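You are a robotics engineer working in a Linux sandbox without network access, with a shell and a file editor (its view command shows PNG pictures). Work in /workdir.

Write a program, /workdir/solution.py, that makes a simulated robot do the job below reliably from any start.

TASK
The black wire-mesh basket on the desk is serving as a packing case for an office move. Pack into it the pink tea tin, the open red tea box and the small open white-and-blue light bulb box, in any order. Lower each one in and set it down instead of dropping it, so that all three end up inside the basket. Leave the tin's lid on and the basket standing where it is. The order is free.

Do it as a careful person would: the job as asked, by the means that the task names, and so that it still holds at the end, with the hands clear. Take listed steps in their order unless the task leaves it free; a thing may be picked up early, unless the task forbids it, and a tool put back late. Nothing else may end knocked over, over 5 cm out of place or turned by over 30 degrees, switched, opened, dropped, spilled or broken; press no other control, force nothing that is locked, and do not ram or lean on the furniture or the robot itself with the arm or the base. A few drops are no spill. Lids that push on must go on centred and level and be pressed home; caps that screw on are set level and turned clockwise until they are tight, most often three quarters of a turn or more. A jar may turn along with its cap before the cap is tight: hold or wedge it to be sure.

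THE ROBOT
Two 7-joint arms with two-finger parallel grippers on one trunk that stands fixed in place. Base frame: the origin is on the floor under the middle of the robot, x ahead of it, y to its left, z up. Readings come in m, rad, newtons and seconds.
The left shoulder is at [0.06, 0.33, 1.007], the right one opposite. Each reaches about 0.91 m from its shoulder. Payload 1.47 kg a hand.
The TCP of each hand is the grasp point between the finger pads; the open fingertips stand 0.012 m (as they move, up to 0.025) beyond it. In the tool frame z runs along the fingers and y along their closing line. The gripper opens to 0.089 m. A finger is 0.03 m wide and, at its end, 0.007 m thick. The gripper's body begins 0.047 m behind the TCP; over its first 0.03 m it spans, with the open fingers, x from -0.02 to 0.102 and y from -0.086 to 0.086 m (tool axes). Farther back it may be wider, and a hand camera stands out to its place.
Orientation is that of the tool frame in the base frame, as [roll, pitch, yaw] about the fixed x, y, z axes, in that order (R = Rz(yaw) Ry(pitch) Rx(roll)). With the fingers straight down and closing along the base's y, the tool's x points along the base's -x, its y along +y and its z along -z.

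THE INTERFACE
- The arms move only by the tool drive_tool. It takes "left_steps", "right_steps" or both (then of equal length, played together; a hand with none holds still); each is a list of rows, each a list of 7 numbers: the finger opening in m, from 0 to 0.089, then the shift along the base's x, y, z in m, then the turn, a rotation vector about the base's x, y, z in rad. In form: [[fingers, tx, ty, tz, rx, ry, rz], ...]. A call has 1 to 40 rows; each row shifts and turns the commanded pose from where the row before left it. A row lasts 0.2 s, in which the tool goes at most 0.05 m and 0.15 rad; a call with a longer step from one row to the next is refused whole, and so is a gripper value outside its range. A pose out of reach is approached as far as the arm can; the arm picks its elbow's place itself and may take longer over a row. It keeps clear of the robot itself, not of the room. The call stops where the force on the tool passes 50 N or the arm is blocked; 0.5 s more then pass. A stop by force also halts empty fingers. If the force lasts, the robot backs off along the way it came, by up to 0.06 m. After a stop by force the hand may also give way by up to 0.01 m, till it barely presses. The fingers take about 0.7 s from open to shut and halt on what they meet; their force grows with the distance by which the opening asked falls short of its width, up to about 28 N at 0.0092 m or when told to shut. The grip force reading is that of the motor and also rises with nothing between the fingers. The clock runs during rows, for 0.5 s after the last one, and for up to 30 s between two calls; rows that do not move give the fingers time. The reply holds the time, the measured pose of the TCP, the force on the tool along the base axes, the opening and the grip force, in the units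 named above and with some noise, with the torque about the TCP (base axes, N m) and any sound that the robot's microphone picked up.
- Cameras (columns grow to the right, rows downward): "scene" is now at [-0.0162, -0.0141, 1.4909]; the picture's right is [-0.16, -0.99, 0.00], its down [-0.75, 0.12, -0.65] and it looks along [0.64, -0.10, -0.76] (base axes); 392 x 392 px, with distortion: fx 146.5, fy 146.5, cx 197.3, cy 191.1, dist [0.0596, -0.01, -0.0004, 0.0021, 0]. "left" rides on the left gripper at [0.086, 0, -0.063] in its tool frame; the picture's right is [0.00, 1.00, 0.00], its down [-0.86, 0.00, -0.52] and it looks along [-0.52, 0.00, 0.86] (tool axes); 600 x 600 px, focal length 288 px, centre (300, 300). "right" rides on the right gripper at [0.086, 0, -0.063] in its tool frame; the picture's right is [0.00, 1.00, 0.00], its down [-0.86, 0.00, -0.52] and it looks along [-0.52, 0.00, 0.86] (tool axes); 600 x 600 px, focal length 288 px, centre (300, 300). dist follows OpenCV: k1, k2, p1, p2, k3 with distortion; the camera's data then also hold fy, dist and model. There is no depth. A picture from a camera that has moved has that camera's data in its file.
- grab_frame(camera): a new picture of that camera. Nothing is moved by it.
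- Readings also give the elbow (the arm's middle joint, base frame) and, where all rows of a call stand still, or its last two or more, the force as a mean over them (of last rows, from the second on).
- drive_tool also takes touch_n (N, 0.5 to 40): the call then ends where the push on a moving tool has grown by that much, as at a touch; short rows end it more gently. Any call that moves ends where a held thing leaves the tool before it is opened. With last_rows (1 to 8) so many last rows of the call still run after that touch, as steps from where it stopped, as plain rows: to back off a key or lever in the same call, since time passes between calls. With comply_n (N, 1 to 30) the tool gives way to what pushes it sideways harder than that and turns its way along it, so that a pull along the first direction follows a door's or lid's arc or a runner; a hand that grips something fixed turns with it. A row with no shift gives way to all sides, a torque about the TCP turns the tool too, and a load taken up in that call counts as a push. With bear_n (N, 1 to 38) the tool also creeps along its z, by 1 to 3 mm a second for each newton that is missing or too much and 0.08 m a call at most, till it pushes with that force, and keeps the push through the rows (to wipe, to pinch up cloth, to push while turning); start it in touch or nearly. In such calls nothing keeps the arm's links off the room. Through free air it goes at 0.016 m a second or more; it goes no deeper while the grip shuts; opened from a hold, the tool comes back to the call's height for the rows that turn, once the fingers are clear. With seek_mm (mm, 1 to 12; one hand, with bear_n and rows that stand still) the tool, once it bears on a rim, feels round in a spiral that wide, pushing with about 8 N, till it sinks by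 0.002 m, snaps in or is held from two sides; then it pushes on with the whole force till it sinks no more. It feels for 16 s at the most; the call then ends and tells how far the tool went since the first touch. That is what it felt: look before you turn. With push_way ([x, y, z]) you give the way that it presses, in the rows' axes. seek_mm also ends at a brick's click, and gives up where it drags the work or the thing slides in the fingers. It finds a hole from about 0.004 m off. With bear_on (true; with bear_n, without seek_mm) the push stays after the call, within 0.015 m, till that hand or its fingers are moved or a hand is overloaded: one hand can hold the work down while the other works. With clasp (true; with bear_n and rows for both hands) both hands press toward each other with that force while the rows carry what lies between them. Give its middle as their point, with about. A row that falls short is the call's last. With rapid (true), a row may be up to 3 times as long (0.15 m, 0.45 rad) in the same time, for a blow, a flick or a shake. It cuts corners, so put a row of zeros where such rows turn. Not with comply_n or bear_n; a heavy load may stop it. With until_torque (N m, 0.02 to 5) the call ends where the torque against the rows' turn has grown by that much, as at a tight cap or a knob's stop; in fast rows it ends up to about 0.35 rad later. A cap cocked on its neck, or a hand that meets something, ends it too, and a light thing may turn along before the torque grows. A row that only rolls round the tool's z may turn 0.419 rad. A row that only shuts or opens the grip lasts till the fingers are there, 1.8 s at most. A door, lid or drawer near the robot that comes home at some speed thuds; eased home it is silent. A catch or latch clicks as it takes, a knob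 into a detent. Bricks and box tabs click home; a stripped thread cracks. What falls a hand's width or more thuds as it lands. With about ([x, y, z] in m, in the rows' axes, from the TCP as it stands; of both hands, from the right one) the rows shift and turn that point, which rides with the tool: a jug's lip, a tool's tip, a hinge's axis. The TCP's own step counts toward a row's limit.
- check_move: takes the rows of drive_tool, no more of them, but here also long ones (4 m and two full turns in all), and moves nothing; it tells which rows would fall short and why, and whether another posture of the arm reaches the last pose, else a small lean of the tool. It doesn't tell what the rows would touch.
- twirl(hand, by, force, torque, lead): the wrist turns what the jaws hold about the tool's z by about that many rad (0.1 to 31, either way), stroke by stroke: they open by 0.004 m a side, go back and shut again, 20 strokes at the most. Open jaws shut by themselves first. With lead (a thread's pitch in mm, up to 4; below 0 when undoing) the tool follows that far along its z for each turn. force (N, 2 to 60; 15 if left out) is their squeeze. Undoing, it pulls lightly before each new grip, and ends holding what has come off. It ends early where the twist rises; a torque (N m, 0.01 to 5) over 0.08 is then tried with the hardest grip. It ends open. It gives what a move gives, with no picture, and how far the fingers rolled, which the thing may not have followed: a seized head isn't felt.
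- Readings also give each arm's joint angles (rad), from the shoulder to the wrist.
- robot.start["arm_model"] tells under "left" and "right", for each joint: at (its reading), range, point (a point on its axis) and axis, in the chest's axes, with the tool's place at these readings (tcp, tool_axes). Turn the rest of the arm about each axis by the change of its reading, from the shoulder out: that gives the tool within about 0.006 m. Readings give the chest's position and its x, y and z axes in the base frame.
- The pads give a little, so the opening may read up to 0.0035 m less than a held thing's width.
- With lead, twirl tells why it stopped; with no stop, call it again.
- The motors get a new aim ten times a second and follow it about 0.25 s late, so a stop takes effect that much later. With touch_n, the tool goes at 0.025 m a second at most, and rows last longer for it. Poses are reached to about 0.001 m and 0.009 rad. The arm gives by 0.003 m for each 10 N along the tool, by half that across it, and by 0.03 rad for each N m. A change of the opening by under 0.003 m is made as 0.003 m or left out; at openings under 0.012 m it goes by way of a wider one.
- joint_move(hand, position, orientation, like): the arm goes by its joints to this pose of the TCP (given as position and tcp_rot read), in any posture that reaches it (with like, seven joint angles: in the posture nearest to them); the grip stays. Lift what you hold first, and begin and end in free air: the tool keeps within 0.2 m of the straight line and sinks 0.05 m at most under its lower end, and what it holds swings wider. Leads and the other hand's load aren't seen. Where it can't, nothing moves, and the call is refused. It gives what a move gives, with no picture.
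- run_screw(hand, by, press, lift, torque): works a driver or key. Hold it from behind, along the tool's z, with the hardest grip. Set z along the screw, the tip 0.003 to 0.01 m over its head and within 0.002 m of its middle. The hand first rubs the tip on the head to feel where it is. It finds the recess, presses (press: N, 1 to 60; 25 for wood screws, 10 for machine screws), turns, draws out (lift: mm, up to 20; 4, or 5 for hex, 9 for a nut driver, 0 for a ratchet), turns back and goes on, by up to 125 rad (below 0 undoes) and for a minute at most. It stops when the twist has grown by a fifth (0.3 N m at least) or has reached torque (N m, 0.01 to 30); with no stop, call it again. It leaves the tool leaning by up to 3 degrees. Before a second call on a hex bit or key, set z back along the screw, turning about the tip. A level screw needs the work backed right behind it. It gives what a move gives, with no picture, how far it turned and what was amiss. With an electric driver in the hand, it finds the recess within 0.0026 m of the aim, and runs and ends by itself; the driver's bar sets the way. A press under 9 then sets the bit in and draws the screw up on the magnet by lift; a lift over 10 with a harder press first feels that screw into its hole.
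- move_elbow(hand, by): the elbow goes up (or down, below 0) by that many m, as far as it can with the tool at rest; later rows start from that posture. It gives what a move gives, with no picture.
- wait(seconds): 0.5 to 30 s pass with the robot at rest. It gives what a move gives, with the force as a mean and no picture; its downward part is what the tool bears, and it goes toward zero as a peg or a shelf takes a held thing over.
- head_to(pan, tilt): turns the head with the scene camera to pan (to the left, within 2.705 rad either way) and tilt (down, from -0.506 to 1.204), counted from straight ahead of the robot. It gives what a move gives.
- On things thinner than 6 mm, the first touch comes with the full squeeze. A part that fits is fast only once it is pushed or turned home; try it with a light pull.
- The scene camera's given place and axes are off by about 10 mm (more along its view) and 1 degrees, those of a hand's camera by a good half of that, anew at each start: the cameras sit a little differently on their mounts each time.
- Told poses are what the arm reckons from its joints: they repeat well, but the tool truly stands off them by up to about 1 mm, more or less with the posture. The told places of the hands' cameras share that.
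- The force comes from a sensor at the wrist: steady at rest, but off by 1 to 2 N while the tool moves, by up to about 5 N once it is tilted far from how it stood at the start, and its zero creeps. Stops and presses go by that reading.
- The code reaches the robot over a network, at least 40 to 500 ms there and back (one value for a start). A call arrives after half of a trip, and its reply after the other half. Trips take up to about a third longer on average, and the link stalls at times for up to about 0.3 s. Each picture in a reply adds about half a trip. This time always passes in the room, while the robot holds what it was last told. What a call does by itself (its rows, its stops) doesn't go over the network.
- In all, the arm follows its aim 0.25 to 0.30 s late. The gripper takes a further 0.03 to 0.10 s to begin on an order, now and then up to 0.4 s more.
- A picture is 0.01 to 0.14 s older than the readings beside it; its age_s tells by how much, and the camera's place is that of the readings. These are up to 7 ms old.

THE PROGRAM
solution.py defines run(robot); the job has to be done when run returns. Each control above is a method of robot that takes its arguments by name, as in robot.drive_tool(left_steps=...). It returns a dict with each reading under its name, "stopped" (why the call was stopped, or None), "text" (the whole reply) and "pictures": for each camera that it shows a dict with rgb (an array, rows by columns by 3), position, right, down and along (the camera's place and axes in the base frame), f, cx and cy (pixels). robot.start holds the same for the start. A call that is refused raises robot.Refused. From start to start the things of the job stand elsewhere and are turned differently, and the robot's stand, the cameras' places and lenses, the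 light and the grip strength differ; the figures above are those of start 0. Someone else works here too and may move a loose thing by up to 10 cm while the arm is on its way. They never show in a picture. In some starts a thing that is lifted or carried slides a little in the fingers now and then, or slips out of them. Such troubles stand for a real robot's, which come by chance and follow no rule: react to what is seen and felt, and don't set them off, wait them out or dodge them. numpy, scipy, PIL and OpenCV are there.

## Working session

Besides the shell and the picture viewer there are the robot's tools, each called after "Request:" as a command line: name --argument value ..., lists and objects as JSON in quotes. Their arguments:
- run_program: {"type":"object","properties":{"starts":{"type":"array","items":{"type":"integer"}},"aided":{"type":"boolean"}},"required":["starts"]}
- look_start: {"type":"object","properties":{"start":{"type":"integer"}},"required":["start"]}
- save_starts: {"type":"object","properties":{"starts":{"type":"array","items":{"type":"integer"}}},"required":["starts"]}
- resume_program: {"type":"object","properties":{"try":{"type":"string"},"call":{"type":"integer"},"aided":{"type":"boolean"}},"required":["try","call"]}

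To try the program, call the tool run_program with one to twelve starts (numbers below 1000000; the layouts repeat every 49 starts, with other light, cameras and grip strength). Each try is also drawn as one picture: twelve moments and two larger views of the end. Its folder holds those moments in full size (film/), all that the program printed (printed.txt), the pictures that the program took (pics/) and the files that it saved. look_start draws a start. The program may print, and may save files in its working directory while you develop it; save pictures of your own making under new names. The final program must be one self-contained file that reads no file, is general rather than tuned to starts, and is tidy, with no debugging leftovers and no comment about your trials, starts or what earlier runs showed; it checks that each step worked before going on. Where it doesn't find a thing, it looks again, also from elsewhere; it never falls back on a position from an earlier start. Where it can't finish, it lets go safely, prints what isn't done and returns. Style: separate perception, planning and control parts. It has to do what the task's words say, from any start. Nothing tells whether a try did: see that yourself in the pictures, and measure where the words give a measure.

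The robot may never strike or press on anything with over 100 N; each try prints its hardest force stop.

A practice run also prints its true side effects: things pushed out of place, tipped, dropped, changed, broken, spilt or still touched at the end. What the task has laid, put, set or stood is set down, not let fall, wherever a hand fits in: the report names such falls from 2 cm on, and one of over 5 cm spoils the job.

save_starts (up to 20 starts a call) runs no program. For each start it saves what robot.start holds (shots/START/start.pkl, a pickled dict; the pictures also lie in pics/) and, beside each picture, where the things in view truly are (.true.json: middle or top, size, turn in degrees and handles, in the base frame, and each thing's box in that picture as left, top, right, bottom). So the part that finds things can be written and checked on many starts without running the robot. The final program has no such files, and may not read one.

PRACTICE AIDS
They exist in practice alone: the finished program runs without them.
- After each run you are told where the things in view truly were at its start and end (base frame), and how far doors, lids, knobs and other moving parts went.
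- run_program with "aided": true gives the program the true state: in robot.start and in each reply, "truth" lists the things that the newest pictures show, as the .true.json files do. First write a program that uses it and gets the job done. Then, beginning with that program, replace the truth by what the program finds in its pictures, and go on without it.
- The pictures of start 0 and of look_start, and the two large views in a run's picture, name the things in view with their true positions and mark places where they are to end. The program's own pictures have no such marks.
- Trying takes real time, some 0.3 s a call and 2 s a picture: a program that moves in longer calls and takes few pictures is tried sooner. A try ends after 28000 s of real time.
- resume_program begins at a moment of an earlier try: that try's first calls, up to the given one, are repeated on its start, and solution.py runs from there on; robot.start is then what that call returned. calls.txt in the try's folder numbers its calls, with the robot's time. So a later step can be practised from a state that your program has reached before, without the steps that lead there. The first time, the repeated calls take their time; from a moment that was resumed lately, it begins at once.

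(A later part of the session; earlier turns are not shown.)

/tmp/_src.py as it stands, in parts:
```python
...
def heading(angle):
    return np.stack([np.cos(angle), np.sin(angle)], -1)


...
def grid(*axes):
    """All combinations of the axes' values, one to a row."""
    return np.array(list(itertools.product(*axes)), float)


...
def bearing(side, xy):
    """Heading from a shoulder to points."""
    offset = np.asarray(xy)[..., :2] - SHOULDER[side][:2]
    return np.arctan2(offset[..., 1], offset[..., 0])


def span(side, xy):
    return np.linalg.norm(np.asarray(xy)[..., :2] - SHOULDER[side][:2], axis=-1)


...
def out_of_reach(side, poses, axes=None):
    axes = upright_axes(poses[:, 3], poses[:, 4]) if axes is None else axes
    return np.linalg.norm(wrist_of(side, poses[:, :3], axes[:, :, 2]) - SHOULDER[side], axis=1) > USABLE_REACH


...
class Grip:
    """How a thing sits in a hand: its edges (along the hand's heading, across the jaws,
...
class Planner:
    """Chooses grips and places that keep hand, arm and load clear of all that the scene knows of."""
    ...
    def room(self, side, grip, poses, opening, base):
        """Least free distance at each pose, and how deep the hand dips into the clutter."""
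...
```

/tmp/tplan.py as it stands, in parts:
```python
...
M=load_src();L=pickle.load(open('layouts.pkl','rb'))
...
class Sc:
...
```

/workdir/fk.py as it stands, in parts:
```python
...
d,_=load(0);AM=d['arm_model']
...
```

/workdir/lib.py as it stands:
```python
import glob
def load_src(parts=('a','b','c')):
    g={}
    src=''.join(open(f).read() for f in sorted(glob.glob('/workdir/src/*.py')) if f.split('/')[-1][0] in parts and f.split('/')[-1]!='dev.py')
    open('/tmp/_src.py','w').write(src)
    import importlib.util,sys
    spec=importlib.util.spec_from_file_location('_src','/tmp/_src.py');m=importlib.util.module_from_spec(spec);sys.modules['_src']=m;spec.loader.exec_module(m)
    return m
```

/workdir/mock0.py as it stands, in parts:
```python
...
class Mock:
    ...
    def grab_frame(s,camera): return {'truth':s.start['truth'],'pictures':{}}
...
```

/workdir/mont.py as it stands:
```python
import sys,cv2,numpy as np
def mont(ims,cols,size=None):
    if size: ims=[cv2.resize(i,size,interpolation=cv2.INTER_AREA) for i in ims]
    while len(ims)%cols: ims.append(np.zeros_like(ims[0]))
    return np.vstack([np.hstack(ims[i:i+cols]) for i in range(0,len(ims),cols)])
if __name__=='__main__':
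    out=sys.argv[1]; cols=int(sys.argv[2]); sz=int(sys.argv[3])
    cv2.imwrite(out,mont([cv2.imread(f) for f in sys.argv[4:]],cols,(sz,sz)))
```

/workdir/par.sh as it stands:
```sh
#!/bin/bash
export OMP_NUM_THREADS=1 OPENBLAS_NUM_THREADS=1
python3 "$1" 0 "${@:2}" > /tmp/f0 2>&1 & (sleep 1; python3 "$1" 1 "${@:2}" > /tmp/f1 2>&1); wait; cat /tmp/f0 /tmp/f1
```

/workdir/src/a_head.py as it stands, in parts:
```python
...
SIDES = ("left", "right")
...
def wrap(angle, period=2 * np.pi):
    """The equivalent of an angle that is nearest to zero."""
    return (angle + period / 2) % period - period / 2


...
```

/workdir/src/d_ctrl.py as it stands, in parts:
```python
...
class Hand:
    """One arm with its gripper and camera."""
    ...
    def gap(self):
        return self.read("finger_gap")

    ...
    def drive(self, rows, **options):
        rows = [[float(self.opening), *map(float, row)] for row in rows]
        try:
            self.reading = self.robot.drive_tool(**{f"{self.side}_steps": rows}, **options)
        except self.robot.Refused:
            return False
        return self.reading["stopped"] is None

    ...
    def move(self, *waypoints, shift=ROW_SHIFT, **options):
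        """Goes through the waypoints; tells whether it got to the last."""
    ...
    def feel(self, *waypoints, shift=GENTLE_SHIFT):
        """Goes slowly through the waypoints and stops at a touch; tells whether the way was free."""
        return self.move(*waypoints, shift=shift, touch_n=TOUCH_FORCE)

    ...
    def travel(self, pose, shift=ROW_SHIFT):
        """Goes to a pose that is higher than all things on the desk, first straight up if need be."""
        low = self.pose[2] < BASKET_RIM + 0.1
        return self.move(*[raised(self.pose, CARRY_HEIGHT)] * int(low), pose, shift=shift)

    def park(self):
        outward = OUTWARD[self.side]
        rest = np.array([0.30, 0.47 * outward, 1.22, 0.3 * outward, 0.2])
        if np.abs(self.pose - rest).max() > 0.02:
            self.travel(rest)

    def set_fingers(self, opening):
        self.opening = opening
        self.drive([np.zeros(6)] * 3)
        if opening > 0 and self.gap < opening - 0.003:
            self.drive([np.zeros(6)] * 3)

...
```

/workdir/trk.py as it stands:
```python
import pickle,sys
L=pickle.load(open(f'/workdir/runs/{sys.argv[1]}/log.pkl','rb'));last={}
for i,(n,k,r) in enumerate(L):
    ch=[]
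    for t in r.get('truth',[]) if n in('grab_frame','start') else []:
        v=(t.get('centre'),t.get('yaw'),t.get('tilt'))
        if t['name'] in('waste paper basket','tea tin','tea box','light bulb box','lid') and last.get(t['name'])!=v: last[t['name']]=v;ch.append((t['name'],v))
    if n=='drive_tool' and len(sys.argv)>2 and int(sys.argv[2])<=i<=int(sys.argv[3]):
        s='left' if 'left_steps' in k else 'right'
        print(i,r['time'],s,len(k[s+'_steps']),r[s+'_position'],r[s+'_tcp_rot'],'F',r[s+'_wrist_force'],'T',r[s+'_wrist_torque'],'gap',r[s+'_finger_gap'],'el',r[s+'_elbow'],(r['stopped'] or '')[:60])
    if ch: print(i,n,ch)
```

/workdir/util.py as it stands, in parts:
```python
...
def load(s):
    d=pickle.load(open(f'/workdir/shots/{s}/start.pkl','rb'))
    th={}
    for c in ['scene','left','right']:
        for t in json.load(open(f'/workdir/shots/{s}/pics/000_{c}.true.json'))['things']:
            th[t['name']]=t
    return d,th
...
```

```bash
cd /workdir && for s in 24 25 31; do echo == $s; grep -v "cand\|refit" runs/016_start$s/dev.txt | cut -c1-220 | sed -n '4,40p'; done
```

```text
== 24
  31.0 #18 survey [0.88] -> None [0.553 0.001]
  31.0 #18 next_move [] -> [tea tin,right[ 0.57  -0.483  0.842 -1.644  0.   ] d0.024 a0.010 room0.059 cost0.0,True] 
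  61.5 #28 STOP stopped in row 6 (right hand): the held thing left the tool; the commanded pose is now the measured one
  61.5 #28 heard: pop
  65.0 #30 SETBACK the tea tin slipped out of the fingers [ 0.568 -0.48   1.191]
  73.2 #36 follow_basket [] -> False [0.553 0.001]
  73.2 #36 seek [tea tin,[[0.34,0.818],[-0.73,-0.23]],0.7] -> True Box(0.563,-0.569,84,h0.082,b0.750) err[-3. -0.] tilt90 z0.787
  73.2 #36 next_move [] -> [light bulb box,left[0.529 0.418 0.844 0.432 0.   ] d0.024 a0.010 room0.082 cost0.0,True] 
  89.4 #43 SETBACK the light bulb box is not where it was [0.529 0.419 0.844 0.413 0.   ]
  96.8 #49 follow_basket [] -> False [0.553 0.001]
  96.8 #49 seek [light bulb box,[[0.34,0.779],[0.169,0.669]],0.7] -> True Box(0.490,0.366,31,h0.118,b0.750) err[ 2. -1.] tilt0 z0.809
  96.8 #49 next_move [] -> [light bulb box,left[0.498 0.371 0.844 0.535 0.   ] d0.024 a0.010 room0.082 cost0.0,True] 
 116.8 #58 take [left@[0.496 0.372 1.19 ] gap0.0616,light bulb box,left[0.497 0.372 0.844 0.555 0.   ] d0.024 a0.010 room0.082 cost0.0] -> None 
 120.1 #60 follow_basket [] -> False [0.553 0.001]
 136.5 #63 lower [left@[ 0.539 -0.021  0.865] gap0.0616,light bulb box,left[ 0.539 -0.021  0.849  0.982  0.   ] d0.024 a0.010 room0.022 cost0.0,True] -> left[ 0.539 -0.021  0.865  0.982  0.   ] d0.008299999999999953 a0.0
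 143.6 #69 next_move [] -> [tea tin,right[ 0.562 -0.579  0.808 -1.667  0.   ] d0.024 a0.010 room0.046 cost0.0,True] 
 171.4 #82 take [right@[ 0.561 -0.581  1.191] gap0.0736,tea tin,right[ 0.561 -0.581  0.808 -1.657  0.   ] d0.024 a0.010 room0.046 cost0.0] -> None 
 177.5 #84 follow_basket [] -> False [0.553 0.001]
 191.9 #87 lower [right@[ 0.546 -0.009  0.943] gap0.0736,tea tin,right[ 0.547 -0.009  0.931  0.988  0.   ] d0.024 a0.010 room0.022 cost0.0,True] -> right[ 0.546 -0.009  0.943  0.988  0.   ] d0.012399999999999946 a0.010 r
 198.6 #93 next_move [] -> [tea box,right[ 0.61  -0.302  0.804  1.186  0.   ] d0.024 a0.010 room0.042 cost0.0,True] 
 215.3 #102 STOP stopped in row 7 (right hand): the held thing left the tool; the commanded pose is now the measured one
 219.3 #104 SETBACK the tea box slipped out of the fingers [ 0.611 -0.301  1.19 ]
 226.6 #110 follow_basket [] -> False [0.553 0.001]
 226.6 #110 seek [tea box,[[0.361,0.86],[-0.551,-0.051]],0.7] -> True Box(0.608,-0.308,65,h0.078,b0.750) err[-4. -1.] tilt0 z0.789
 226.6 #110 next_move [] -> [tea box,right[ 0.612 -0.299  0.804  1.129  0.   ] d0.024 a0.010 room0.042 cost0.0,True] 
 247.0 #119 take [right@[ 0.617 -0.3    1.188] gap0.0653,tea box,right[ 0.617 -0.3    0.804  1.117  0.   ] d0.024 a0.010 room0.042 cost0.0] -> None 
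 250.3 #121 follow_basket [] -> False [0.553 0.001]
 261.3 #123 lower [right@[0.557 0.008 1.006] gap0.0653,tea box,right[0.558 0.007 1.009 0.977 0.   ] d0.024 a0.010 room0.019 cost0.1,True] -> right[0.557 0.008 1.006 0.977 0.   ] d0.026699999999999925 a0.010 room0.019 cos
 268.0 #129 next_move [] -> None 
== 25
  31.5 #18 survey [0.88] -> None [0.577 0.097]
  31.5 #18 next_move [] -> [tea tin,right[ 0.643 -0.208  0.851  0.868  0.   ] d0.015 a0.010 room0.089 cost0.2,True] 
  61.2 #28 STOP stopped in row 5 (right hand): the held thing left the tool; the commanded pose is now the measured one
  61.2 #28 heard: pop
  64.8 #30 SETBACK the tea tin slipped out of the fingers [ 0.642 -0.208  1.19 ]
  72.7 #36 follow_basket [] -> False [0.577 0.097]
  72.7 #36 seek [tea tin,[[0.392,0.86],[-0.458,0.042]],0.7] -> True Box(0.586,-0.275,57,h0.082,b0.750) err[-0.  1.] tilt90 z0.787
  72.7 #36 next_move [] -> [light bulb box,left[0.602 0.403 0.844 0.342 0.   ] d0.024 a0.010 room0.082 cost0.0,True] 
  93.8 #46 take [left@[0.601 0.403 1.189] gap0.0612,light bulb box,left[0.601 0.403 0.844 0.374 0.   ] d0.024 a0.010 room0.082 cost0.0] -> None 
  96.5 #48 follow_basket [] -> False [0.577 0.097]
 112.6 #51 lower [left@[0.567 0.074 0.869] gap0.0612,light bulb box,left[0.566 0.073 0.849 1.145 0.   ] d0.024 a0.010 room0.023 cost0.0,True] -> left[0.567 0.074 0.869 1.145 0.   ] d0.003999999999999983 a0.010 room0.023 
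 120.0 #57 next_move [] -> [tea tin,right[ 0.591 -0.267  0.808  0.991  0.   ] d0.024 a0.010 room0.032 cost0.0,True] 
 147.8 #70 take [right@[ 0.592 -0.267  1.188] gap0.0735,tea tin,right[ 0.592 -0.268  0.808  1.009  0.   ] d0.024 a0.010 room0.032 cost0.0] -> None 
 150.7 #72 follow_basket [] -> False [0.577 0.097]
 164.8 #75 lower [right@[0.574 0.09  0.935] gap0.0735,tea tin,right[0.574 0.091 0.931 1.191 0.   ] d0.024 a0.010 room0.022 cost0.3,True] -> right[0.574 0.09  0.935 1.191 0.   ] d0.01959999999999993 a0.010 room0.022 cost0
 171.2 #81 next_move [] -> [tea box,right[ 0.512 -0.399  0.804  1.243  0.25 ] d0.024 a0.010 room0.039 cost0.4,True] 
 190.5 #90 STOP stopped in row 13 (right hand): the held thing left the tool; the commanded pose is now the measured one
 190.5 #90 heard: thud
 192.9 #92 SETBACK the tea box slipped out of the fingers [ 0.513 -0.398  1.189]
 202.0 #98 follow_basket [] -> False [0.577 0.097]
 202.0 #98 seek [tea box,[[0.34,0.763],[-0.648,-0.148]],0.7] -> True Box(0.509,-0.409,72,h0.078,b0.750) err[-1. -2.] tilt0 z0.789
 202.0 #98 next_move [] -> [tea box,right[ 0.513 -0.399  0.804  1.249  0.25 ] d0.024 a0.010 room0.039 cost0.4,True] 
 222.2 #107 take [right@[ 0.514 -0.398  1.189] gap0.0651,tea box,right[ 0.514 -0.398  0.804  1.237  0.25 ] d0.024 a0.010 room0.039 cost0.4] -> None 
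 225.9 #109 follow_basket [] -> False [0.577 0.097]
 236.9 #111 lower [right@[0.58  0.105 1.004] gap0.0651,tea box,right[0.58  0.106 1.009 1.191 0.25 ] d0.024 a0.010 room0.031 cost0.8,True] -> right[0.58  0.105 1.004 1.191 0.25 ] d0.028999999999999894 a0.010 room0.031 cos
 244.1 #117 next_move [] -> None 
== 31
  31.5 #18 survey [0.88] -> None [0.518 0.047]
  31.5 #18 next_move [] -> [tea tin,right[ 0.566 -0.271  0.842  1.317  0.   ] d0.024 a0.010 room0.021 cost0.0,True] 
  63.7 #28 take [right@[ 0.566 -0.272  1.19 ] gap0.0811,tea tin,right[ 0.566 -0.271  0.842  1.317  0.   ] d0.024 a0.010 room0.021 cost0.0] -> None 
  69.6 #30 follow_basket [] -> False [0.518 0.047]
  87.2 #33 lower [right@[0.523 0.071 0.846] gap0.0811,tea tin,right[ 0.522  0.072  0.847 -1.755  0.   ] d0.024 a0.010 room0.016 cost0.8,True] -> right[ 0.523  0.071  0.846 -1.755  0.   ] d0.02529999999999997 a0.010 room0
  93.9 #39 next_move [] -> [light bulb box,left[0.444 0.466 0.844 0.11  0.   ] d0.024 a0.010 room0.082 cost0.0,True] 
 115.8 #49 take [left@[0.444 0.467 1.19 ] gap0.0612,light bulb box,left[0.445 0.467 0.844 0.084 0.   ] d0.024 a0.010 room0.082 cost0.0] -> None 
 119.3 #51 follow_basket [] -> False [0.518 0.047]
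 132.4 #54 lower [left@[0.508 0.004 1.19 ] gap0.0607,light bulb box,left[0.508 0.004 0.849 1.344 0.   ] d0.024 a0.010 room0.013 cost0.8,True] -> None 
 133.4 #56 follow_basket [] -> False [0.518 0.047]
 146.4 #59 STOP stopped in row 7 (left hand): the held thing left the tool; the commanded pose is now the measured one
 146.4 #59 heard: thud
 149.3 #61 SETBACK the light bulb box slipped out of the fingers [0.507 0.004 1.19 ]
 166.1 #73 follow_basket [] -> False [0.518 0.047]
 166.1 #73 seek [light bulb box,[[0.34,0.758],[-0.246,0.254]],0.7] -> False nobox
 199.3 #91 seek [light bulb box,[[0.34,0.86],[-0.85,0.85]],0.88] -> False nobox
 199.3 #91 survey [0.88] -> None [0.518 0.046]
 231.6 #109 seek [light bulb box,[[0.34,0.86],[-0.85,0.85]],0.7] -> False nobox
 231.6 #109 survey [0.7] -> None [0.518 0.046]
 231.6 #109 next_move [] -> [tea box,right[ 0.439 -0.212  0.804 -0.019  0.   ] d0.024 a0.010 room0.042 cost0.0,True] 
 266.7 #119 take [right@[ 0.437 -0.208  1.19 ] gap0.0653,tea box,right[ 0.437 -0.207  0.804 -0.007  0.   ] d0.024 a0.010 room0.042 cost0.0] -> None 
 270.4 #121 follow_basket [] -> False [0.518 0.046]
 285.0 #124 lower [right@[0.52  0.053 0.925] gap0.0653,tea box,right[ 0.519  0.052  0.925 -1.735  0.   ] d0.024 a0.010 room0.019 cost0.4,True] -> right[ 0.52   0.053  0.925 -1.735  0.   ] d0.02409999999999988 a0.010 room
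 291.4 #130 SETBACK the tea box does not stand as it was put [ 0.52   0.053  0.925 -1.735  0.   ]
 312.6 #143 follow_basket [] -> False [0.518 0.046]
 312.6 #143 seek [tea tin,[[0.412,0.624],[-0.06,0.152]],0.7] -> False Box(0.524,0.080,-99,h0.116,b0.755) err[ -8. -25.] tilt0 z0.81
 312.6 #143 seek [tea box,[[0.412,0.624],[-0.06,0.152]],0.7] -> False Box(0.522,0.063,-99,h0.078,b0.871) err[ 6. 43.] tilt32 z0.886
 312.6 #143 seek [light bulb box,[[0.34,0.77],[-0.197,0.303]],0.7] -> False nobox
 312.6 #143 next_move [] -> None 
```

```bash
cd /workdir && for s in 24 25; do echo == $s; python3 trk.py 016_start$s 25 32 | cut -c1-330 | head -24; done
```

```text
== 24
0 start [('tea tin', ([0.571, -0.47, 0.806], -4.0, 0)), ('waste paper basket', ([0.552, 0.002, 0.895], -82.0, 0)), ('tea box', ([0.608, -0.309, 0.789], 67.0, 0)), ('light bulb box', ([0.519, 0.414, 0.809], 115.0, 0))]
3 grab_frame [('lid', ([0.571, -0.47, 0.857], -4.0, 0))]
25 57.6 right 13 [0.5693, -0.4792, 0.842] [3.14, 0.003, -1.673] F [-0.2, -0.3, 0.1] T [0.05, -0.04, 0.01] gap 0.0888 el [0.2098, -0.355, 1.2629] 
27 59.7 right 3 [0.5693, -0.4793, 0.842] [3.14, 0.002, -1.673] F [0.1, -0.2, 0.7] T [0.03, -0.02, 0.0] gap 0.0816 el [0.2098, -0.355, 1.2629] 
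28 61.5 right 12 [0.5684, -0.4797, 0.9777] [3.142, -0.008, -1.672] F [-0.3, -0.1, -0.2] T [0.02, -0.03, 0.0] gap 0.0775 el [0.1661, -0.3501, 1.2839] stopped in row 6 (right hand): the held thing left the tool;
29 63.0 right 3 [0.5685, -0.4797, 0.9778] [3.142, -0.008, -1.672] F [-0.3, -0.1, 0.1] T [0.01, -0.05, 0.0] gap 0.0888 el [0.1661, -0.3501, 1.2839] 
30 65.0 right 6 [0.5677, -0.48, 1.1908] [-3.14, 0.0, -1.674] F [-0.4, -0.3, 0.0] T [0.05, -0.06, 0.0] gap 0.0888 el [0.2041, -0.361, 1.2658] 
31 67.7 right 10 [0.4087, -0.563, 1.1801] [3.138, -0.55, -0.586] F [-0.2, 0.1, -0.2] T [-0.03, -0.08, 0.01] gap 0.0888 el [-0.0769, -0.342, 1.2711] 
32 grab_frame [('tea tin', ([0.566, -0.569, 0.787], -5.0, 90))]
34 grab_frame [('lid', ([0.643, -0.423, 0.759], -34.0, 180))]
42 grab_frame [('light bulb box', ([0.488, 0.367, 0.809], 121.0, 0))]
60 grab_frame [('light bulb box', ([0.54, -0.034, 1.145], 146.0, 10))]
67 grab_frame [('light bulb box', ([0.536, -0.025, 0.813], 146.0, 0))]
84 grab_frame [('tea tin', ([0.545, -0.016, 1.164], 147.0, 80))]
91 grab_frame [('tea tin', ([0.541, -0.016, 0.909], 146.0, 90))]
106 grab_frame [('tea box', ([0.612, -0.307, 0.789], 65.0, 0))]
121 grab_frame [('tea box', ([0.556, 0.002, 1.169], 56.0, 12))]
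127 grab_frame [('tea box', ([0.553, 0.002, 0.985], 56.0, 1))]
== 25
0 start [('tea tin', ([0.635, -0.215, 0.806], 49.0, 0)), ('waste paper basket', ([0.576, 0.096, 0.895], -117.0, 0)), ('tea box', ([0.511, -0.404, 0.789], 71.0, 0)), ('light bulb box', ([0.592, 0.4, 0.809], 111.0, 0))]
5 grab_frame [('lid', ([0.635, -0.215, 0.857], 49.0, 0))]
25 57.6 right 12 [0.6409, -0.2079, 0.8509] [-3.14, -0.002, 0.865] F [0.2, -0.2, 0.1] T [0.04, 0.01, 0.0] gap 0.0888 el [0.246, -0.2749, 1.2329] 
27 59.5 right 3 [0.6409, -0.2079, 0.8517] [3.141, -0.002, 0.865] F [0.0, -0.2, 0.2] T [0.04, -0.03, -0.01] gap 0.0813 el [0.246, -0.2749, 1.2329] 
28 61.2 right 12 [0.6416, -0.2076, 0.971] [-3.142, 0.002, 0.875] F [0.4, -0.5, 0.4] T [0.07, 0.05, 0.0] gap 0.0777 el [0.2231, -0.2841, 1.2519] stopped in row 5 (right hand): the held thing left the tool;
29 62.8 right 3 [0.6416, -0.2072, 0.9707] [-3.142, 0.0, 0.875] F [0.0, -0.6, 0.0] T [0.08, -0.02, 0.0] gap 0.0885 el [0.2231, -0.2841, 1.2519] 
30 64.8 right 6 [0.6418, -0.2084, 1.1905] [3.042, -0.131, 0.869] F [0.5, 0.2, -0.3] T [-0.02, 0.06, 0.0] gap 0.0885 el [0.228, -0.289, 1.2488] 
31 67.2 right 8 [0.5436, -0.3592, 1.1809] [3.136, -0.555, -0.053] F [0.9, 1.4, 0.1] T [-0.16, 0.12, -0.09] gap 0.0885 el [0.0019, -0.3459, 1.299] 
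32 grab_frame [('tea tin', ([0.586, -0.276, 0.787], 147.0, 90)), ('tea box', ([0.509, -0.406, 0.789], 70.0, 0))]
34 grab_frame [('lid', ([0.733, -0.235, 0.761], -92.0, 177))]
48 grab_frame [('light bulb box', ([0.567, 0.064, 1.149], 156.0, 6))]
55 grab_frame [('light bulb box', ([0.567, 0.074, 0.813], 156.0, 0))]
72 grab_frame [('tea tin', ([0.577, 0.087, 1.168], -141.0, 110))]
79 grab_frame [('tea tin', ([0.571, 0.081, 0.909], 13.0, 89))]
94 grab_frame [('tea box', ([0.51, -0.407, 0.789], 71.0, 0))]
109 grab_frame [('tea box', ([0.579, 0.1, 1.174], 69.0, 12))]
115 grab_frame [('tea tin', ([0.571, 0.08, 0.909], 16.0, 89)), ('tea box', ([0.578, 0.097, 0.985], 68.0, 1))]
```

```bash
cd /workdir && cat > tslip.py <<'E'
import glob,re,sys
for f in sorted(glob.glob('/workdir/runs/*/dev.txt')):
    run=f.split('/')[-2]
    if not any(run.startswith(p) for p in sys.argv[1:]): continue
    out=[]
    for l in open(f):
        m=re.search(r'lower \[.*gap([\d.]+),([a-z ]+),.*? d([\d.]+) a.*\] -> (None|.* d(-?[\d.e-]+) a)',l)
        if m: out.append(f"{m[2].split()[-1 if 'tin' in m[2] else -2]}{'L' if 'tin' in m[2] and float(m[1])<0.078 else ''}:"+('none' if m[4]=='None' else f"{(float(m[3])-float(m[5]))*1000:.0f}"))
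        m=re.search(r'SETBACK the (.*) slipped',l)
        if m: out.append(m[1].split()[-1 if 'tin' in m[1] else -2]+':OUT')
        if 'heard: pop' in l: out.append('POP')
    print(run,' '.join(out))
E
python3 tslip.py 011 012 013 016
```

```text
011_start0 
011_start14 
011_start6 
013_start0 tin:0 bulb:1 tea:2
013_start10 POP tin:OUT bulb:18 tinL:8 tin:OUT tin:OUT tinL:5 tea:7
013_start12 tin:-1 bulb:18 tea:7
013_start16 tin:1 tin:1 bulb:-0 tea:0 tea:1
013_start17 tin:-1 bulb:14 bulb:5 tea:8
013_start18 tin:-1 bulb:-0 tea:3
013_start19 tin:2 tin:-1 bulb:1 tea:3
013_start20 tin:-1 bulb:19 tea:OUT tea:7
013_start21 tin:-0 bulb:1 bulb:13 bulb:5 tea:16
013_start22 
013_start23 tin:0 tin:-1 tea:1
013_start6 tin:1 tin:-0 bulb:0 tea:3
016_start22 tin:-1 bulb:-0 tea:2
016_start23 tin:-0 tin:1 bulb:-1 tea:0 tea:3
016_start24 POP tin:OUT bulb:16 tinL:12 tea:OUT tea:-3
016_start25 POP tin:OUT bulb:20 tinL:4 tea:OUT tea:-5
016_start27 tin:0 tin:-1 bulb:-0 tea:1 tea:2
016_start28 tin:-0 bulb:-0 tea:2
016_start29 tin:-0 bulb:1 bulb:-1 tea:1
016_start30 tin:1 tin:-0 bulb:0 tea:1 tea:5
016_start31 tin:-1 bulb:none bulb:OUT tea:-0
016_start32 tin:-1 bulb:3 tea:4
016_start33 tin:-0 bulb:-1 tea:3
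016_start34 tin:-1 bulb:-1 tea:1
```

```bash
cd /workdir && cat fk.py varm.py tplan.py | head -150; python3 -c "
import pickle;d=pickle.load(open('shots/0/start.pkl','rb'));import pprint;pprint.pprint(d['arm_model'],width=200)
L=pickle.load(open('layouts.pkl','rb'));print(type(L),len(L));print(L[0] if not isinstance(L,dict) else list(L.items())[0])"
```

```text
import pickle,numpy as np
from scipy.spatial.transform import Rotation as Rot
from util import load
d,_=load(0);AM=d['arm_model']
def fk(h,q):
    m=AM[h];P=np.array(m['point']+[m['tcp']]);A=np.array(m['axis']);
    for i in range(7):
        r=Rot.from_rotvec(A[i]*(q[i]-m['at'][i]));P[i+1:]=P[i]+r.apply(P[i+1:]-P[i]);
        if i<6:A[i+1:]=r.apply(A[i+1:])
    return P+[0,0,1.007],A
def describe(h,r):
    q=r[h+'_joint angles'];P,A=fk(h,q);S=P[0];E=P[3];W=P[4]
    ax=(W-S)/np.linalg.norm(W-S);e=E-S;e-=ax*(e@ax);up=np.array([0,0,1.])-ax*ax[2];sw=np.degrees(np.arctan2(np.cross(up,e)@ax,up@e))
    return f"{h} tcp {np.round(P[7],3)} W {np.round(W,3)} |SW| {np.linalg.norm(W-S):.3f} swivel {sw:.0f} fore slope {np.degrees(np.arcsin(abs(A[4][2]))):.0f} q {np.round(q,2)}"
if __name__=='__main__':
    for run in ('003','004'):
        log=pickle.load(open(f'runs/{run}_start0/log.pkl','rb'));last=None
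        for h,t,r in log:
            if 'pictures' in r or t.startswith(('close','lift','put','open','down 0.0')):continue
            print(t,describe(h,r))
import pickle,cv2,numpy as np
from fk import fk
from mont import mont
O=pickle.load(open('runs/012_start10/arm.pkl','rb'));ims=[]
for side,r,p in O:
    P,A=fk(side,r[side+'_joint angles']);W=P[4];lat=A[5]*np.sign(np.cross([0,0,1],W-P[0])@A[5]);fa=A[4]*np.sign(A[4]@(P[3]-W))
    R=np.stack([p['right'],p['down'],p['along']]);K=np.array([[p['f'],0,p['cx']-.5],[0,p.get('fy',p['f']),p['cy']-.5],[0,0,1]])
    def pr(X): return cv2.projectPoints(((np.array(X)-p['position'])@R.T).reshape(-1,1,3),np.zeros(3),np.zeros(3),K,np.array(p['dist'],float))[0][:,0]
    c=pr([W+fa*0.08])[0];k=5;off=c-65
    im=cv2.warpAffine(p['rgb'],np.array([[k,0,(.5-off[0])*k-.5],[0,k,(.5-off[1])*k-.5]]),(650,650),flags=cv2.INTER_CUBIC);im=(255*(im/255.)**.7).astype(np.uint8)
    for l,col in ((0,(255,0,0)),(.05,(0,255,0)),(-.05,(0,255,0)),(.1,(0,128,255)),(-.1,(255,255,0))):
        for q in pr([W+fa*t+lat*l for t in np.arange(-0.05,0.351,0.05)]): cv2.circle(im,tuple(((q-off+.5)*k).astype(int).tolist()),3,col,-1)
    print(side,np.round(r[side+'_joint angles'],2),W.round(3),lat.round(2),fa.round(2));ims.append(im[...,::-1])
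cv2.imwrite('viz/arm.png',mont(ims,2))
import pickle,sys,time,numpy as np
from lib import load_src
M=load_src();L=pickle.load(open('layouts.pkl','rb'))
class Cl:
    def __init__(s,e): s.e=e;s.flask=np.array([e+0.33,-0.70])
    def dip(s,p): return np.where(np.linalg.norm(p[...,:2]-s.flask,axis=-1)<0.05,np.maximum(0,0.95-p[...,2]),0)
    def inland(s,p): return p[...,0]-s.e
    def bare_round(s,p): return np.minimum(s.e+0.37-p[:,0],0.62-np.abs(p[:,1]))
class Sc:
    def __init__(s,l): s.basket=l['basket'];s.clutter=Cl(l['edge']);s.boxes={n:M.Box(*b,M.SIZE[n]) for n,b in l['boxes'].items()}
    def in_basket(s,b): return b.base>M.DESK+0.002
    def mishaps_near(s,*a): return 0
    def others(s,n): return [b for k,b in s.boxes.items() if k!=n]
def pack(sc,n):
    out=''
    for k in range(4):
        t=time.time();pl=M.Planner(sc,n);g,direct=pl.next_move(sc.boxes[n])
        if g is None: return out+' NOPLAN',False
        s=pl.slot(g.side,g.grip) if direct else pl.staging(g.side,g.grip,g.pose[:2])[0]
        out+=f" [{g.side[0]}{'>' if direct else '~'} p{g.grip.pitch:+.2f} d{g.grip.depth*1000:.0f} a{g.grip.ahead*1000:.0f} r{g.room*1000:.0f}/{s.room*1000:.0f}"+('' if direct else f" @{s.box.x:.2f},{s.box.y:.2f}")+f" {time.time()-t:.0f}s]"
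        sc.boxes[n]=s.box
        if direct: return out,True
    return out+' LOOP',False
if __name__=='__main__':
    for s in list(L)[int(sys.argv[1])::2]:
        sc=Sc(L[s]);print(s,' |'.join(pack(sc,n)[0] for n in M.PACKING_ORDER),flush=True)
{'left': {'at': [0.80931, -0.01326, 0.10699, 1.27723, 0.0014, 1.87675, -2.22547],
          'axis': [[0.0, 0.0, -1.0], [0.7238, 0.69, 0.0], [0.0091, -0.0095, -0.9999], [0.7934, 0.6088, 0.0014], [-0.58, 0.7566, -0.3018], [0.7936, 0.6084, 0.0001], [-0.0005, 0.0004, 1.0]],
          'point': [[0.06, 0.33, 0.0], [0.06, 0.33, 0.0], [0.0573, 0.3328, 0.293], [0.0893, 0.2911, 0.2937], [0.2736, 0.0505, 0.4709], [0.2736, 0.0505, 0.4709], [0.3199, -0.0099, 0.374]],
          'range': [[-3.05433, 3.05433], [-2.02458, 2.05949], [-3.05433, 3.05433], [-0.05236, 3.15905], [-3.05433, 3.05433], [-1.65806, 3.10669], [-3.05433, 3.05433]],
          'slides': [False, False, False, False, False, False, False],
          'tcp': [0.32, -0.0099, 0.2242],
          'tool_axes': [[-1.0, 0.0006, -0.0005], [0.0006, 1.0, -0.0004], [0.0005, -0.0004, -1.0]]},
 'right': {'at': [1.17269, -0.6449, -0.39095, 1.62159, -0.2707, 2.10888, -2.43107],
           'axis': [[0.0, 0.0, 1.0], [-0.9218, 0.3877, 0.0], [-0.2331, -0.5541, 0.7991], [-0.7341, 0.6392, 0.2291], [0.6488, 0.5607, 0.5144], [-0.6538, 0.7567, -0.0002], [0.0019, 0.0013, -1.0]],
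           'point': [[0.06, -0.33, 0.0], [0.06, -0.33, 0.0], [-0.0083, -0.4924, 0.2341], [0.0252, -0.4644, 0.2633], [0.2319, -0.3131, 0.5036], [0.2319, -0.3131, 0.5036], [0.2896, -0.2633, 0.4067]],
           'range': [[-3.05433, 3.05433], [-2.02458, 2.05949], [-3.05433, 3.05433], [-0.05236, 3.15905], [-3.05433, 3.05433], [-1.65806, 3.10669], [-3.05433, 3.05433]],
           'slides': [False, False, False, False, False, False, False],
           'tcp': [0.2898, -0.2631, 0.2569],
           'tool_axes': [[-1.0, -0.0021, -0.0019], [-0.0021, 1.0, 0.0013], [0.0019, 0.0013, -1.0]]}}
<class 'dict'> 40
(0, {'edge': 0.37, 'basket': array([ 0.534, -0.084]), 'boxes': {'tea tin': (0.581, -0.492, np.float64(-2.5132741228718345)), 'light bulb box': (0.468, 0.305, np.float64(1.8675022996339325)), 'tea box': (0.425, -0.493, np.float64(-2.705260340591211))}})
```

```bash
cd /workdir && cat > tlie.py <<'E'
from tplan import *
np.set_printoptions(precision=3,suppress=True)
for s in list(L)[int(sys.argv[1])::2]:
    sc=Sc(L[s]);pl=M.Planner(sc,M.TIN);c=sc.basket;out=f"{s} {c} "
    for side in M.SIDES:
        if M.span(side,c)>0.75: continue
        out+=f" | {side[0]} span {M.span(side,c):.2f}"
        for pitch in (0,):
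          for depth in (0.024,0.016):
            g=M.Grip((0.116,0.078,0.078),pitch,0.0,depth)
            pl_=np.array([(*(c+o),y) for o in M.grid(*[np.arange(-0.04,0.041,0.01)]*2) for y in M.bearing(side,c)+np.linspace(-2.8,2.8,15)])
            poses=g.poses(pl_,M.BASKET_FLOOR);ok=~M.out_of_reach(side,poses+[0,0,0.045,0,0])
            if not ok.any(): out+=' none';continue
            r,_=pl.room(side,g,poses[ok],0.089,M.BASKET_FLOOR);i=r.argmax();p=pl_[ok][i]
            b=M.bearing(side,c);o=p[:2]-c
            out+=f" d{depth*1000:.0f} room {r[i]*1000:.0f} off({o@M.heading(b)*1000:.0f},{o@M.heading(b+np.pi/2)*1000:.0f}) tw {p[2]-b:.1f}"
    print(out)
E
./par.sh tlie.py
```

```text
0 [ 0.534 -0.084]  | l span 0.63 d24 room 1 off(35,-9) tw 2.8 d16 room 5 off(28,-2) tw 2.8 | r span 0.53 d24 room 8 off(27,9) tw -2.8 d16 room 11 off(18,13) tw -2.8
2 [ 0.642 -0.129]  | l span 0.74 d24 room -33 off(-42,5) tw -2.4 d16 room -25 off(-42,5) tw -2.0 | r span 0.62 d24 room 2 off(32,-0) tw -2.8 d16 room 7 off(25,12) tw -2.8
4 [ 0.543 -0.193]  | l span 0.71 d24 room -22 off(-14,-1) tw -2.8 d16 room -16 off(-14,-1) tw -2.8 | r span 0.50 d24 room 7 off(25,14) tw -2.8 d16 room 11 off(15,17) tw -2.4
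6 [0.643 0.191]  | l span 0.60 d24 room 3 off(32,-3) tw 2.8 d16 room 7 off(22,-5) tw -2.8
8 [ 0.634 -0.075]  | l span 0.70 d24 room -21 off(-2,-14) tw -2.4 d16 room -14 off(-8,-6) tw -2.4 | r span 0.63 d24 room -0 off(31,-3) tw 2.8 d16 room 5 off(26,10) tw -2.8
10 [0.688 0.162]  | l span 0.65 d24 room -4 off(32,-2) tw 2.4 d16 room 2 off(32,-2) tw 2.8
12 [ 0.561 -0.092]  | l span 0.66 d24 room -6 off(35,-10) tw -2.8 d16 room 1 off(35,-10) tw 2.8 | r span 0.55 d24 room 8 off(27,9) tw -2.8 d16 room 9 off(18,14) tw -2.4
14 [ 0.534 -0.21 ]  | l span 0.72 d24 room -26 off(-21,-8) tw -2.8 d16 room -19 off(-21,-8) tw -2.8 | r span 0.49 d24 room 7 off(24,14) tw -2.8 d16 room 12 off(15,17) tw -2.0
16 [0.558 0.254]  | l span 0.50 d24 room 8 off(23,-17) tw 2.4 d16 room 11 off(21,-7) tw 2.8
18 [ 0.546 -0.084]  | l span 0.64 d24 room -1 off(35,-10) tw 2.8 d16 room 4 off(28,-2) tw -2.8 | r span 0.54 d24 room 8 off(27,9) tw -2.8 d16 room 10 off(18,13) tw -2.8
20 [0.632 0.052]  | l span 0.64 d24 room -1 off(36,-5) tw 2.8 d16 room 4 off(27,-9) tw 2.8 | r span 0.69 d24 room -16 off(8,-6) tw -2.8 d16 room -9 off(8,-6) tw -1.6
22 [0.589 0.12 ]  | l span 0.57 d24 room 7 off(26,-11) tw 2.8 d16 room 8 off(26,-11) tw 2.8 | r span 0.69 d24 room -18 off(5,22) tw -1.6 d16 room -12 off(0,0) tw -2.4
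24 [0.552 0.002]  | l span 0.59 d24 room 5 off(28,-6) tw 2.8 d16 room 7 off(19,-11) tw 2.8 | r span 0.59 d24 room 5 off(28,5) tw -2.8 d16 room 7 off(19,11) tw -2.8
26 [ 0.633 -0.16 ]  | r span 0.60 d24 room 3 off(25,13) tw -2.8 d16 room 7 off(25,13) tw -2.8
28 [0.567 0.018]  | l span 0.60 d24 room 4 off(28,-7) tw 2.8 d16 room 7 off(28,-7) tw 2.8 | r span 0.61 d24 room 2 off(28,5) tw -2.4 d16 room 7 off(28,5) tw -2.8
30 [0.667 0.128]  | l span 0.64 d24 room -1 off(35,-10) tw 2.8 d16 room 3 off(32,-0) tw 2.8
32 [0.504 0.168]  | l span 0.47 d24 room 8 off(26,-12) tw 2.8 d16 room 13 off(16,-15) tw 2.4 | r span 0.67 d24 room -9 off(28,-2) tw -1.6 d16 room -3 off(28,-2) tw -2.8
34 [0.582 0.353]  | l span 0.52 d24 room 6 off(19,-21) tw 2.4 d16 room 11 off(20,-11) tw 2.4
36 [0.648 0.075]  | l span 0.64 d24 room -2 off(35,-6) tw 2.8 d16 room 3 off(32,3) tw -2.8 | r span 0.71 d24 room -23 off(-14,-3) tw -2.8 d16 room -17 off(-16,11) tw -1.2
38 [0.586 0.018]  | l span 0.61 d24 room 2 off(27,-7) tw 2.4 d16 room 8 off(27,-7) tw 2.8 | r span 0.63 d24 room 0 off(33,14) tw -2.8 d16 room 5 off(28,6) tw -2.8
1 [0.553 0.233]  | l span 0.50 d24 room 7 off(23,-16) tw 2.4 d16 room 10 off(14,-18) tw 2.0 | r span 0.75 d24 room -34 off(-56,4) tw 1.2 d16 room -26 off(-56,4) tw 0.4
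3 [0.571 0.043]  | l span 0.59 d24 room 6 off(27,-8) tw 2.8 d16 room 8 off(27,-8) tw 2.8 | r span 0.63 d24 room 0 off(34,12) tw -2.8 d16 room 5 off(28,4) tw -2.8
5 [0.57  0.067]  | l span 0.57 d24 room 7 off(27,-9) tw 2.8 d16 room 8 off(27,-9) tw 2.8 | r span 0.65 d24 room -3 off(36,-3) tw 2.8 d16 room 2 off(28,3) tw -2.4
7 [0.597 0.169]  | l span 0.56 d24 room 7 off(25,-13) tw 2.8 d16 room 8 off(22,-4) tw 2.8 | r span 0.73 d24 room -29 off(-35,-8) tw -1.6 d16 room -22 off(-35,-8) tw -1.6
9 [0.537 0.032]  | l span 0.56 d24 room 7 off(28,-6) tw 2.8 d16 room 10 off(19,-12) tw 2.4 | r span 0.60 d24 room 4 off(28,4) tw -2.8 d16 room 7 off(20,10) tw -2.8
11 [ 0.598 -0.136]  | l span 0.71 d24 room -22 off(-14,1) tw -2.8 d16 room -16 off(-13,15) tw -2.8 | r span 0.57 d24 room 7 off(26,12) tw -2.8 d16 room 8 off(26,12) tw -2.8
13 [ 0.572 -0.05 ]  | l span 0.64 d24 room -1 off(34,-12) tw 2.8 d16 room 4 off(28,-4) tw -2.8 | r span 0.58 d24 room 6 off(27,8) tw -2.8 d16 room 8 off(27,8) tw -2.8
15 [ 0.596 -0.137]  | l span 0.71 d24 room -22 off(-14,1) tw -2.8 d16 room -16 off(-13,15) tw -2.8 | r span 0.57 d24 room 7 off(26,12) tw -2.8 d16 room 8 off(26,12) tw -2.8
17 [ 0.599 -0.092]  | l span 0.68 d24 room -15 off(8,6) tw -2.8 d16 room -9 off(12,-16) tw 0.0 | r span 0.59 d24 room 5 off(26,10) tw -2.4 d16 room 8 off(26,10) tw -2.8
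19 [0.565 0.277]  | l span 0.51 d24 room 8 off(22,-18) tw 2.4 d16 room 11 off(21,-8) tw 2.8
21 [ 0.635 -0.094]  | l span 0.71 d24 room -23 off(-14,2) tw -0.4 d16 room -17 off(-16,-12) tw -2.8 | r span 0.62 d24 room 1 off(32,-2) tw 2.8 d16 room 6 off(26,11) tw -2.8
23 [0.625 0.173]  | l span 0.59 d24 room 4 off(25,-14) tw 2.4 d16 room 7 off(22,-4) tw 2.4
25 [0.576 0.096]  | l span 0.57 d24 room 8 off(26,-10) tw 2.8 d16 room 8 off(26,-10) tw 2.8 | r span 0.67 d24 room -10 off(28,3) tw -2.8 d16 room -4 off(30,-11) tw -2.8
27 [0.665 0.108]  | l span 0.64 d24 room -3 off(32,1) tw -2.8 d16 room 3 off(32,1) tw -2.8 | r span 0.75 d24 room -34 off(-56,-9) tw 1.2 d16 room -26 off(-56,-9) tw -0.4
29 [ 0.617 -0.09 ]  | l span 0.70 d24 room -19 off(2,14) tw -2.8 d16 room -13 off(2,14) tw -2.8 | r span 0.61 d24 room 2 off(26,10) tw -2.8 d16 room 8 off(26,10) tw -2.8
31 [0.517 0.047]  | l span 0.54 d24 room 7 off(28,-6) tw 2.8 d16 room 11 off(19,-12) tw 2.4 | r span 0.59 d24 room 4 off(28,3) tw -2.8 d16 room 8 off(20,9) tw -2.8
33 [0.605 0.05 ]  | l span 0.61 d24 room 2 off(27,-9) tw 2.4 d16 room 8 off(27,-9) tw 2.8 | r span 0.66 d24 room -8 off(28,5) tw -1.2 d16 room -2 off(30,-9) tw -2.8
35 [ 0.506 -0.052]  | l span 0.59 d24 room 4 off(28,-2) tw 2.8 d16 room 9 off(21,-9) tw 2.8 | r span 0.53 d24 room 7 off(28,6) tw -2.8 d16 room 11 off(19,12) tw -2.8
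37 [0.55  0.099]  | l span 0.54 d24 room 9 off(27,-10) tw 2.8 d16 room 10 off(18,-14) tw 2.4 | r span 0.65 d24 room -5 off(35,9) tw -2.4 d16 room 1 off(28,2) tw -2.8
39 [ 0.59  -0.217]  | r span 0.54 d24 room 7 off(24,15) tw -2.4 d16 room 9 off(22,6) tw -2.8
```

```bash
cd /workdir && cat > exp7.py <<'E'

def run(robot):
    H={s:Hand(robot,s) for s in SIDES};H['left'].park();h=H['right'];f=open('dev.txt','w',buffering=1)
    def tin():
        T={t['name']:t for t in robot.grab_frame(camera='right')['truth']};return T['tea tin'],T.get('lid')
    t=[t for t in robot.start['truth'] if t['name']=='tea tin'][0];home=np.array(t['centre'][:2])
    def pose(t,z,xy=None):
        yaw=wrap(np.radians(t['yaw']),np.pi/2);return np.r_[(np.array(t['centre'][:2]) if xy is None else xy)+0.01*heading(yaw),z,yaw,0]
    h.travel(pose(t,1.19));h.move(pose(t,0.9));t,l=tin()
    for depth in (0.032,0.038,0.043):
        ok=h.feel(pose(t,0.866-depth));h.set_fingers(0.0);print(depth,ok,h.position,h.gap,file=f);h.set_fingers(0.089)
    fall={49:0.12,63:0.18,68:0.25,58:0.33}[int(home[0]*100)]
    h.feel(pose(t,0.842));h.set_fingers(0.082-0.004)
    h.move(pose(t,0.842+fall,home),shift=0.035);h.drive([np.zeros(6)]*3)
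    h.set_fingers(0.089);heard=[l for l in h.reading['text'].split('\n') if 'heard' in l]
    h.move(pose(t,1.19,home));heard+=[l for l in h.reading['text'].split('\n') if 'heard' in l]
    t,l=tin();print(fall,heard,t['centre'],t['tilt'],l and (l['centre'],l['tilt']),file=f)
E
cat src/a_head.py src/b*.py src/c_plan.py src/d_ctrl.py exp7.py > solution.py
```

```text
(no output)
```

Request:
run_program --starts '[6,16,10,33]' --aided true

```text
start 6: the program ran to its end; ended at 41 s after 20 calls; force stops 0; side effects: tea tin was dropped, not set down; picture: runs/017_start6/film.png
truly, at the start (base frame, m): tea tin middle [0.491, -0.24, 0.806], turned -41.0 degrees; waste paper basket middle [0.643, 0.191, 0.895], turned 86.0 degrees; tea box middle [0.61, -0.061, 0.789], turned 24.0 degrees; light bulb box middle [0.484, 0.41, 0.809], turned -25.0 degrees
truly, at the end (base frame, m): tea tin middle [0.556, -0.168, 0.789], turned -30.0 degrees; waste paper basket middle [0.643, 0.191, 0.895], turned 86.0 degrees; tea box middle [0.618, -0.045, 0.789], turned 21.0 degrees; light bulb box middle [0.484, 0.41, 0.809], turned -25.0 degrees; lid middle [0.581, -0.124, 0.791], turned -30.0 degrees
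truly, parts that move: main mouse button slides from 0 (shut) to 1 (open) mm: -0 at the start, -0 to -0 on the way, -0 at the end

start 16: the program ran to its end; ended at 41 s after 20 calls; force stops 0; side effects: tea tin was dropped, not set down; picture: runs/017_start16/film.png
truly, at the start (base frame, m): tea tin middle [0.632, -0.155, 0.806], turned 92.0 degrees; waste paper basket middle [0.558, 0.254, 0.895], turned -86.0 degrees; tea box middle [0.524, -0.26, 0.789], turned -104.0 degrees; light bulb box middle [0.58, 0.52, 0.809], turned 28.0 degrees
truly, at the end (base frame, m): tea tin middle [0.75, -0.226, 0.789], turned 41.0 degrees; waste paper basket middle [0.558, 0.254, 0.895], turned -86.0 degrees; tea box middle [0.524, -0.26, 0.789], turned -104.0 degrees; light bulb box middle [0.58, 0.52, 0.809], turned 28.0 degrees; lid middle [0.784, -0.264, 0.791], turned 41.0 degrees
truly, parts that move: main mouse button slides from 0 (shut) to 1 (open) mm: -0 at the start, -0 to -0 on the way, -0 at the end; menu mouse button slides from 0 (shut) to 1 (open) mm: -0 at the start, -0 to -0 on the way, -0 at the end; touchpad slides from 0 (shut) to 1 (open) mm: -0 at the start, -0 to -0 on the way, -0 at the end; second shift key slides from 0 (shut) to 1 (open) mm: -0 at the start, -0 to -0 on the way, -0 at the end; slash key slides from 0 (shut) to 1 (open) mm: -0 at the start, -0 to -0 on the way, -0 at the end; enter key slides from 0 (shut) to 1 (open) mm: -0 at the start, -0 to -0 on the way, -0 at the end; backslash key slides from 0 (shut) to 1 (open) mm: -0 at the start, -0 to -0 on the way, -0 at the end; space bar slides from 0 (shut) to 1 (open) mm: -0 at the start, -0 to -0 on the way, -0 at the end

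start 10: the program ran to its end; ended at 39 s after 20 calls; force stops 0; side effects: tea tin was dropped, not set down; picture: runs/017_start10/film.png
truly, at the start (base frame, m): tea tin middle [0.689, -0.203, 0.806], turned -45.0 degrees; waste paper basket middle [0.688, 0.162, 0.895], turned 1.0 degrees; tea box middle [0.517, -0.193, 0.789], turned 88.0 degrees; light bulb box middle [0.477, 0.234, 0.809], turned 77.0 degrees
truly, at the end (base frame, m): tea tin middle [1.017, -0.258, 0.791], turned -24.0 degrees; waste paper basket middle [0.688, 0.162, 0.895], turned 1.0 degrees; tea box middle [0.517, -0.193, 0.789], turned 88.0 degrees; light bulb box middle [0.477, 0.234, 0.809], turned 77.0 degrees
truly, parts that move: main mouse button slides from 0 (shut) to 1 (open) mm: -0 at the start, -0 to -0 on the way, -0 at the end; menu mouse button slides from 0 (shut) to 1 (open) mm: -0 at the start, -0 to -0 on the way, -0 at the end; second shift key slides from 0 (shut) to 1 (open) mm: -0 at the start, -0 to -0 on the way, -0 at the end; enter key slides from 0 (shut) to 1 (open) mm: -0 at the start, -0 to -0 on the way, -0 at the end; second alt key slides from 0 (shut) to 1 (open) mm: -0 at the start, -0 to -0 on the way, -0 at the end; slash key slides from 0 (shut) to 1 (open) mm: -0 at the start, -0 to -0 on the way, -0 at the end; touchpad slides from 0 (shut) to 1 (open) mm: -0 at the start, -0 to -0 on the way, -0 at the end; backslash key slides from 0 (shut) to 1 (open) mm: -0 at the start, -0 to -0 on the way, -0 at the end

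start 33: the program ran to its end; ended at 36 s after 20 calls; force stops 0; side effects: tea tin was dropped, not set down; picture: runs/017_start33/film.png
truly, at the start (base frame, m): tea tin middle [0.587, -0.337, 0.806], turned -145.0 degrees; waste paper basket middle [0.605, 0.05, 0.895], turned -81.0 degrees; tea box middle [0.428, -0.333, 0.789], turned 123.0 degrees; light bulb box middle [0.573, 0.435, 0.809], turned -82.0 degrees
truly, at the end (base frame, m): tea tin middle [0.521, -0.25, 0.789], turned -136.0 degrees; waste paper basket middle [0.605, 0.05, 0.895], turned -81.0 degrees; tea box middle [0.428, -0.333, 0.789], turned 123.0 degrees; light bulb box middle [0.573, 0.435, 0.809], turned -82.0 degrees; lid middle [0.485, -0.214, 0.791], turned -136.0 degrees; flask lid middle [0.7, -0.67, 0.922], turned -90.0 degrees
truly, parts that move: menu mouse button slides from 0 (shut) to 1 (open) mm: -0 at the start, -0 to -0 on the way, -0 at the end; main mouse button slides from 0 (shut) to 1 (open) mm: -0 at the start, -0 to -0 on the way, -0 at the end; second shift key slides from 0 (shut) to 1 (open) mm: -0 at the start, -0 to -0 on the way, -0 at the end; enter key slides from 0 (shut) to 1 (open) mm: -0 at the start, -0 to -0 on the way, -0 at the end; backslash key slides from 0 (shut) to 1 (open) mm: -0 at the start, -0 to -0 on the way, -0 at the end
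```

```bash
cd /workdir && tail -n 20 runs/017_*/dev.txt
```

```text
==> runs/017_start10/dev.txt <==
0.032 True [ 0.6963 -0.2099  0.8331] 0.0807
0.038 True [ 0.6954 -0.2101  0.8282] 0.0807
0.043 True [ 0.6966 -0.2104  0.8252] 0.0845
0.25 ['heard: thud'] [1.017, -0.258, 0.791] 86 None

==> runs/017_start16/dev.txt <==
0.032 True [ 0.6423 -0.1549  0.8341] 0.0808
0.038 True [ 0.6416 -0.1549  0.8283] 0.0811
0.043 True [ 0.642  -0.1547  0.8248] 0.0847
0.18 ['heard: thud'] [0.75, -0.226, 0.789] 88 ([0.784, -0.264, 0.791], 88)

==> runs/017_start33/dev.txt <==
0.032 True [ 0.5947 -0.3297  0.8343] 0.0809
0.038 True [ 0.5955 -0.331   0.8286] 0.0818
0.043 False [ 0.5958 -0.3318  0.8249] 0.0865
0.33 ['heard: thud'] [0.521, -0.25, 0.789] 88 ([0.485, -0.214, 0.791], 88)

==> runs/017_start6/dev.txt <==
0.032 True [ 0.4986 -0.246   0.8331] 0.0809
0.038 True [ 0.499  -0.2469  0.8281] 0.0816
0.043 True [ 0.4989 -0.2467  0.8247] 0.0855
0.12 ['heard: thud'] [0.556, -0.168, 0.789] 88 ([0.581, -0.124, 0.791], 88)
```

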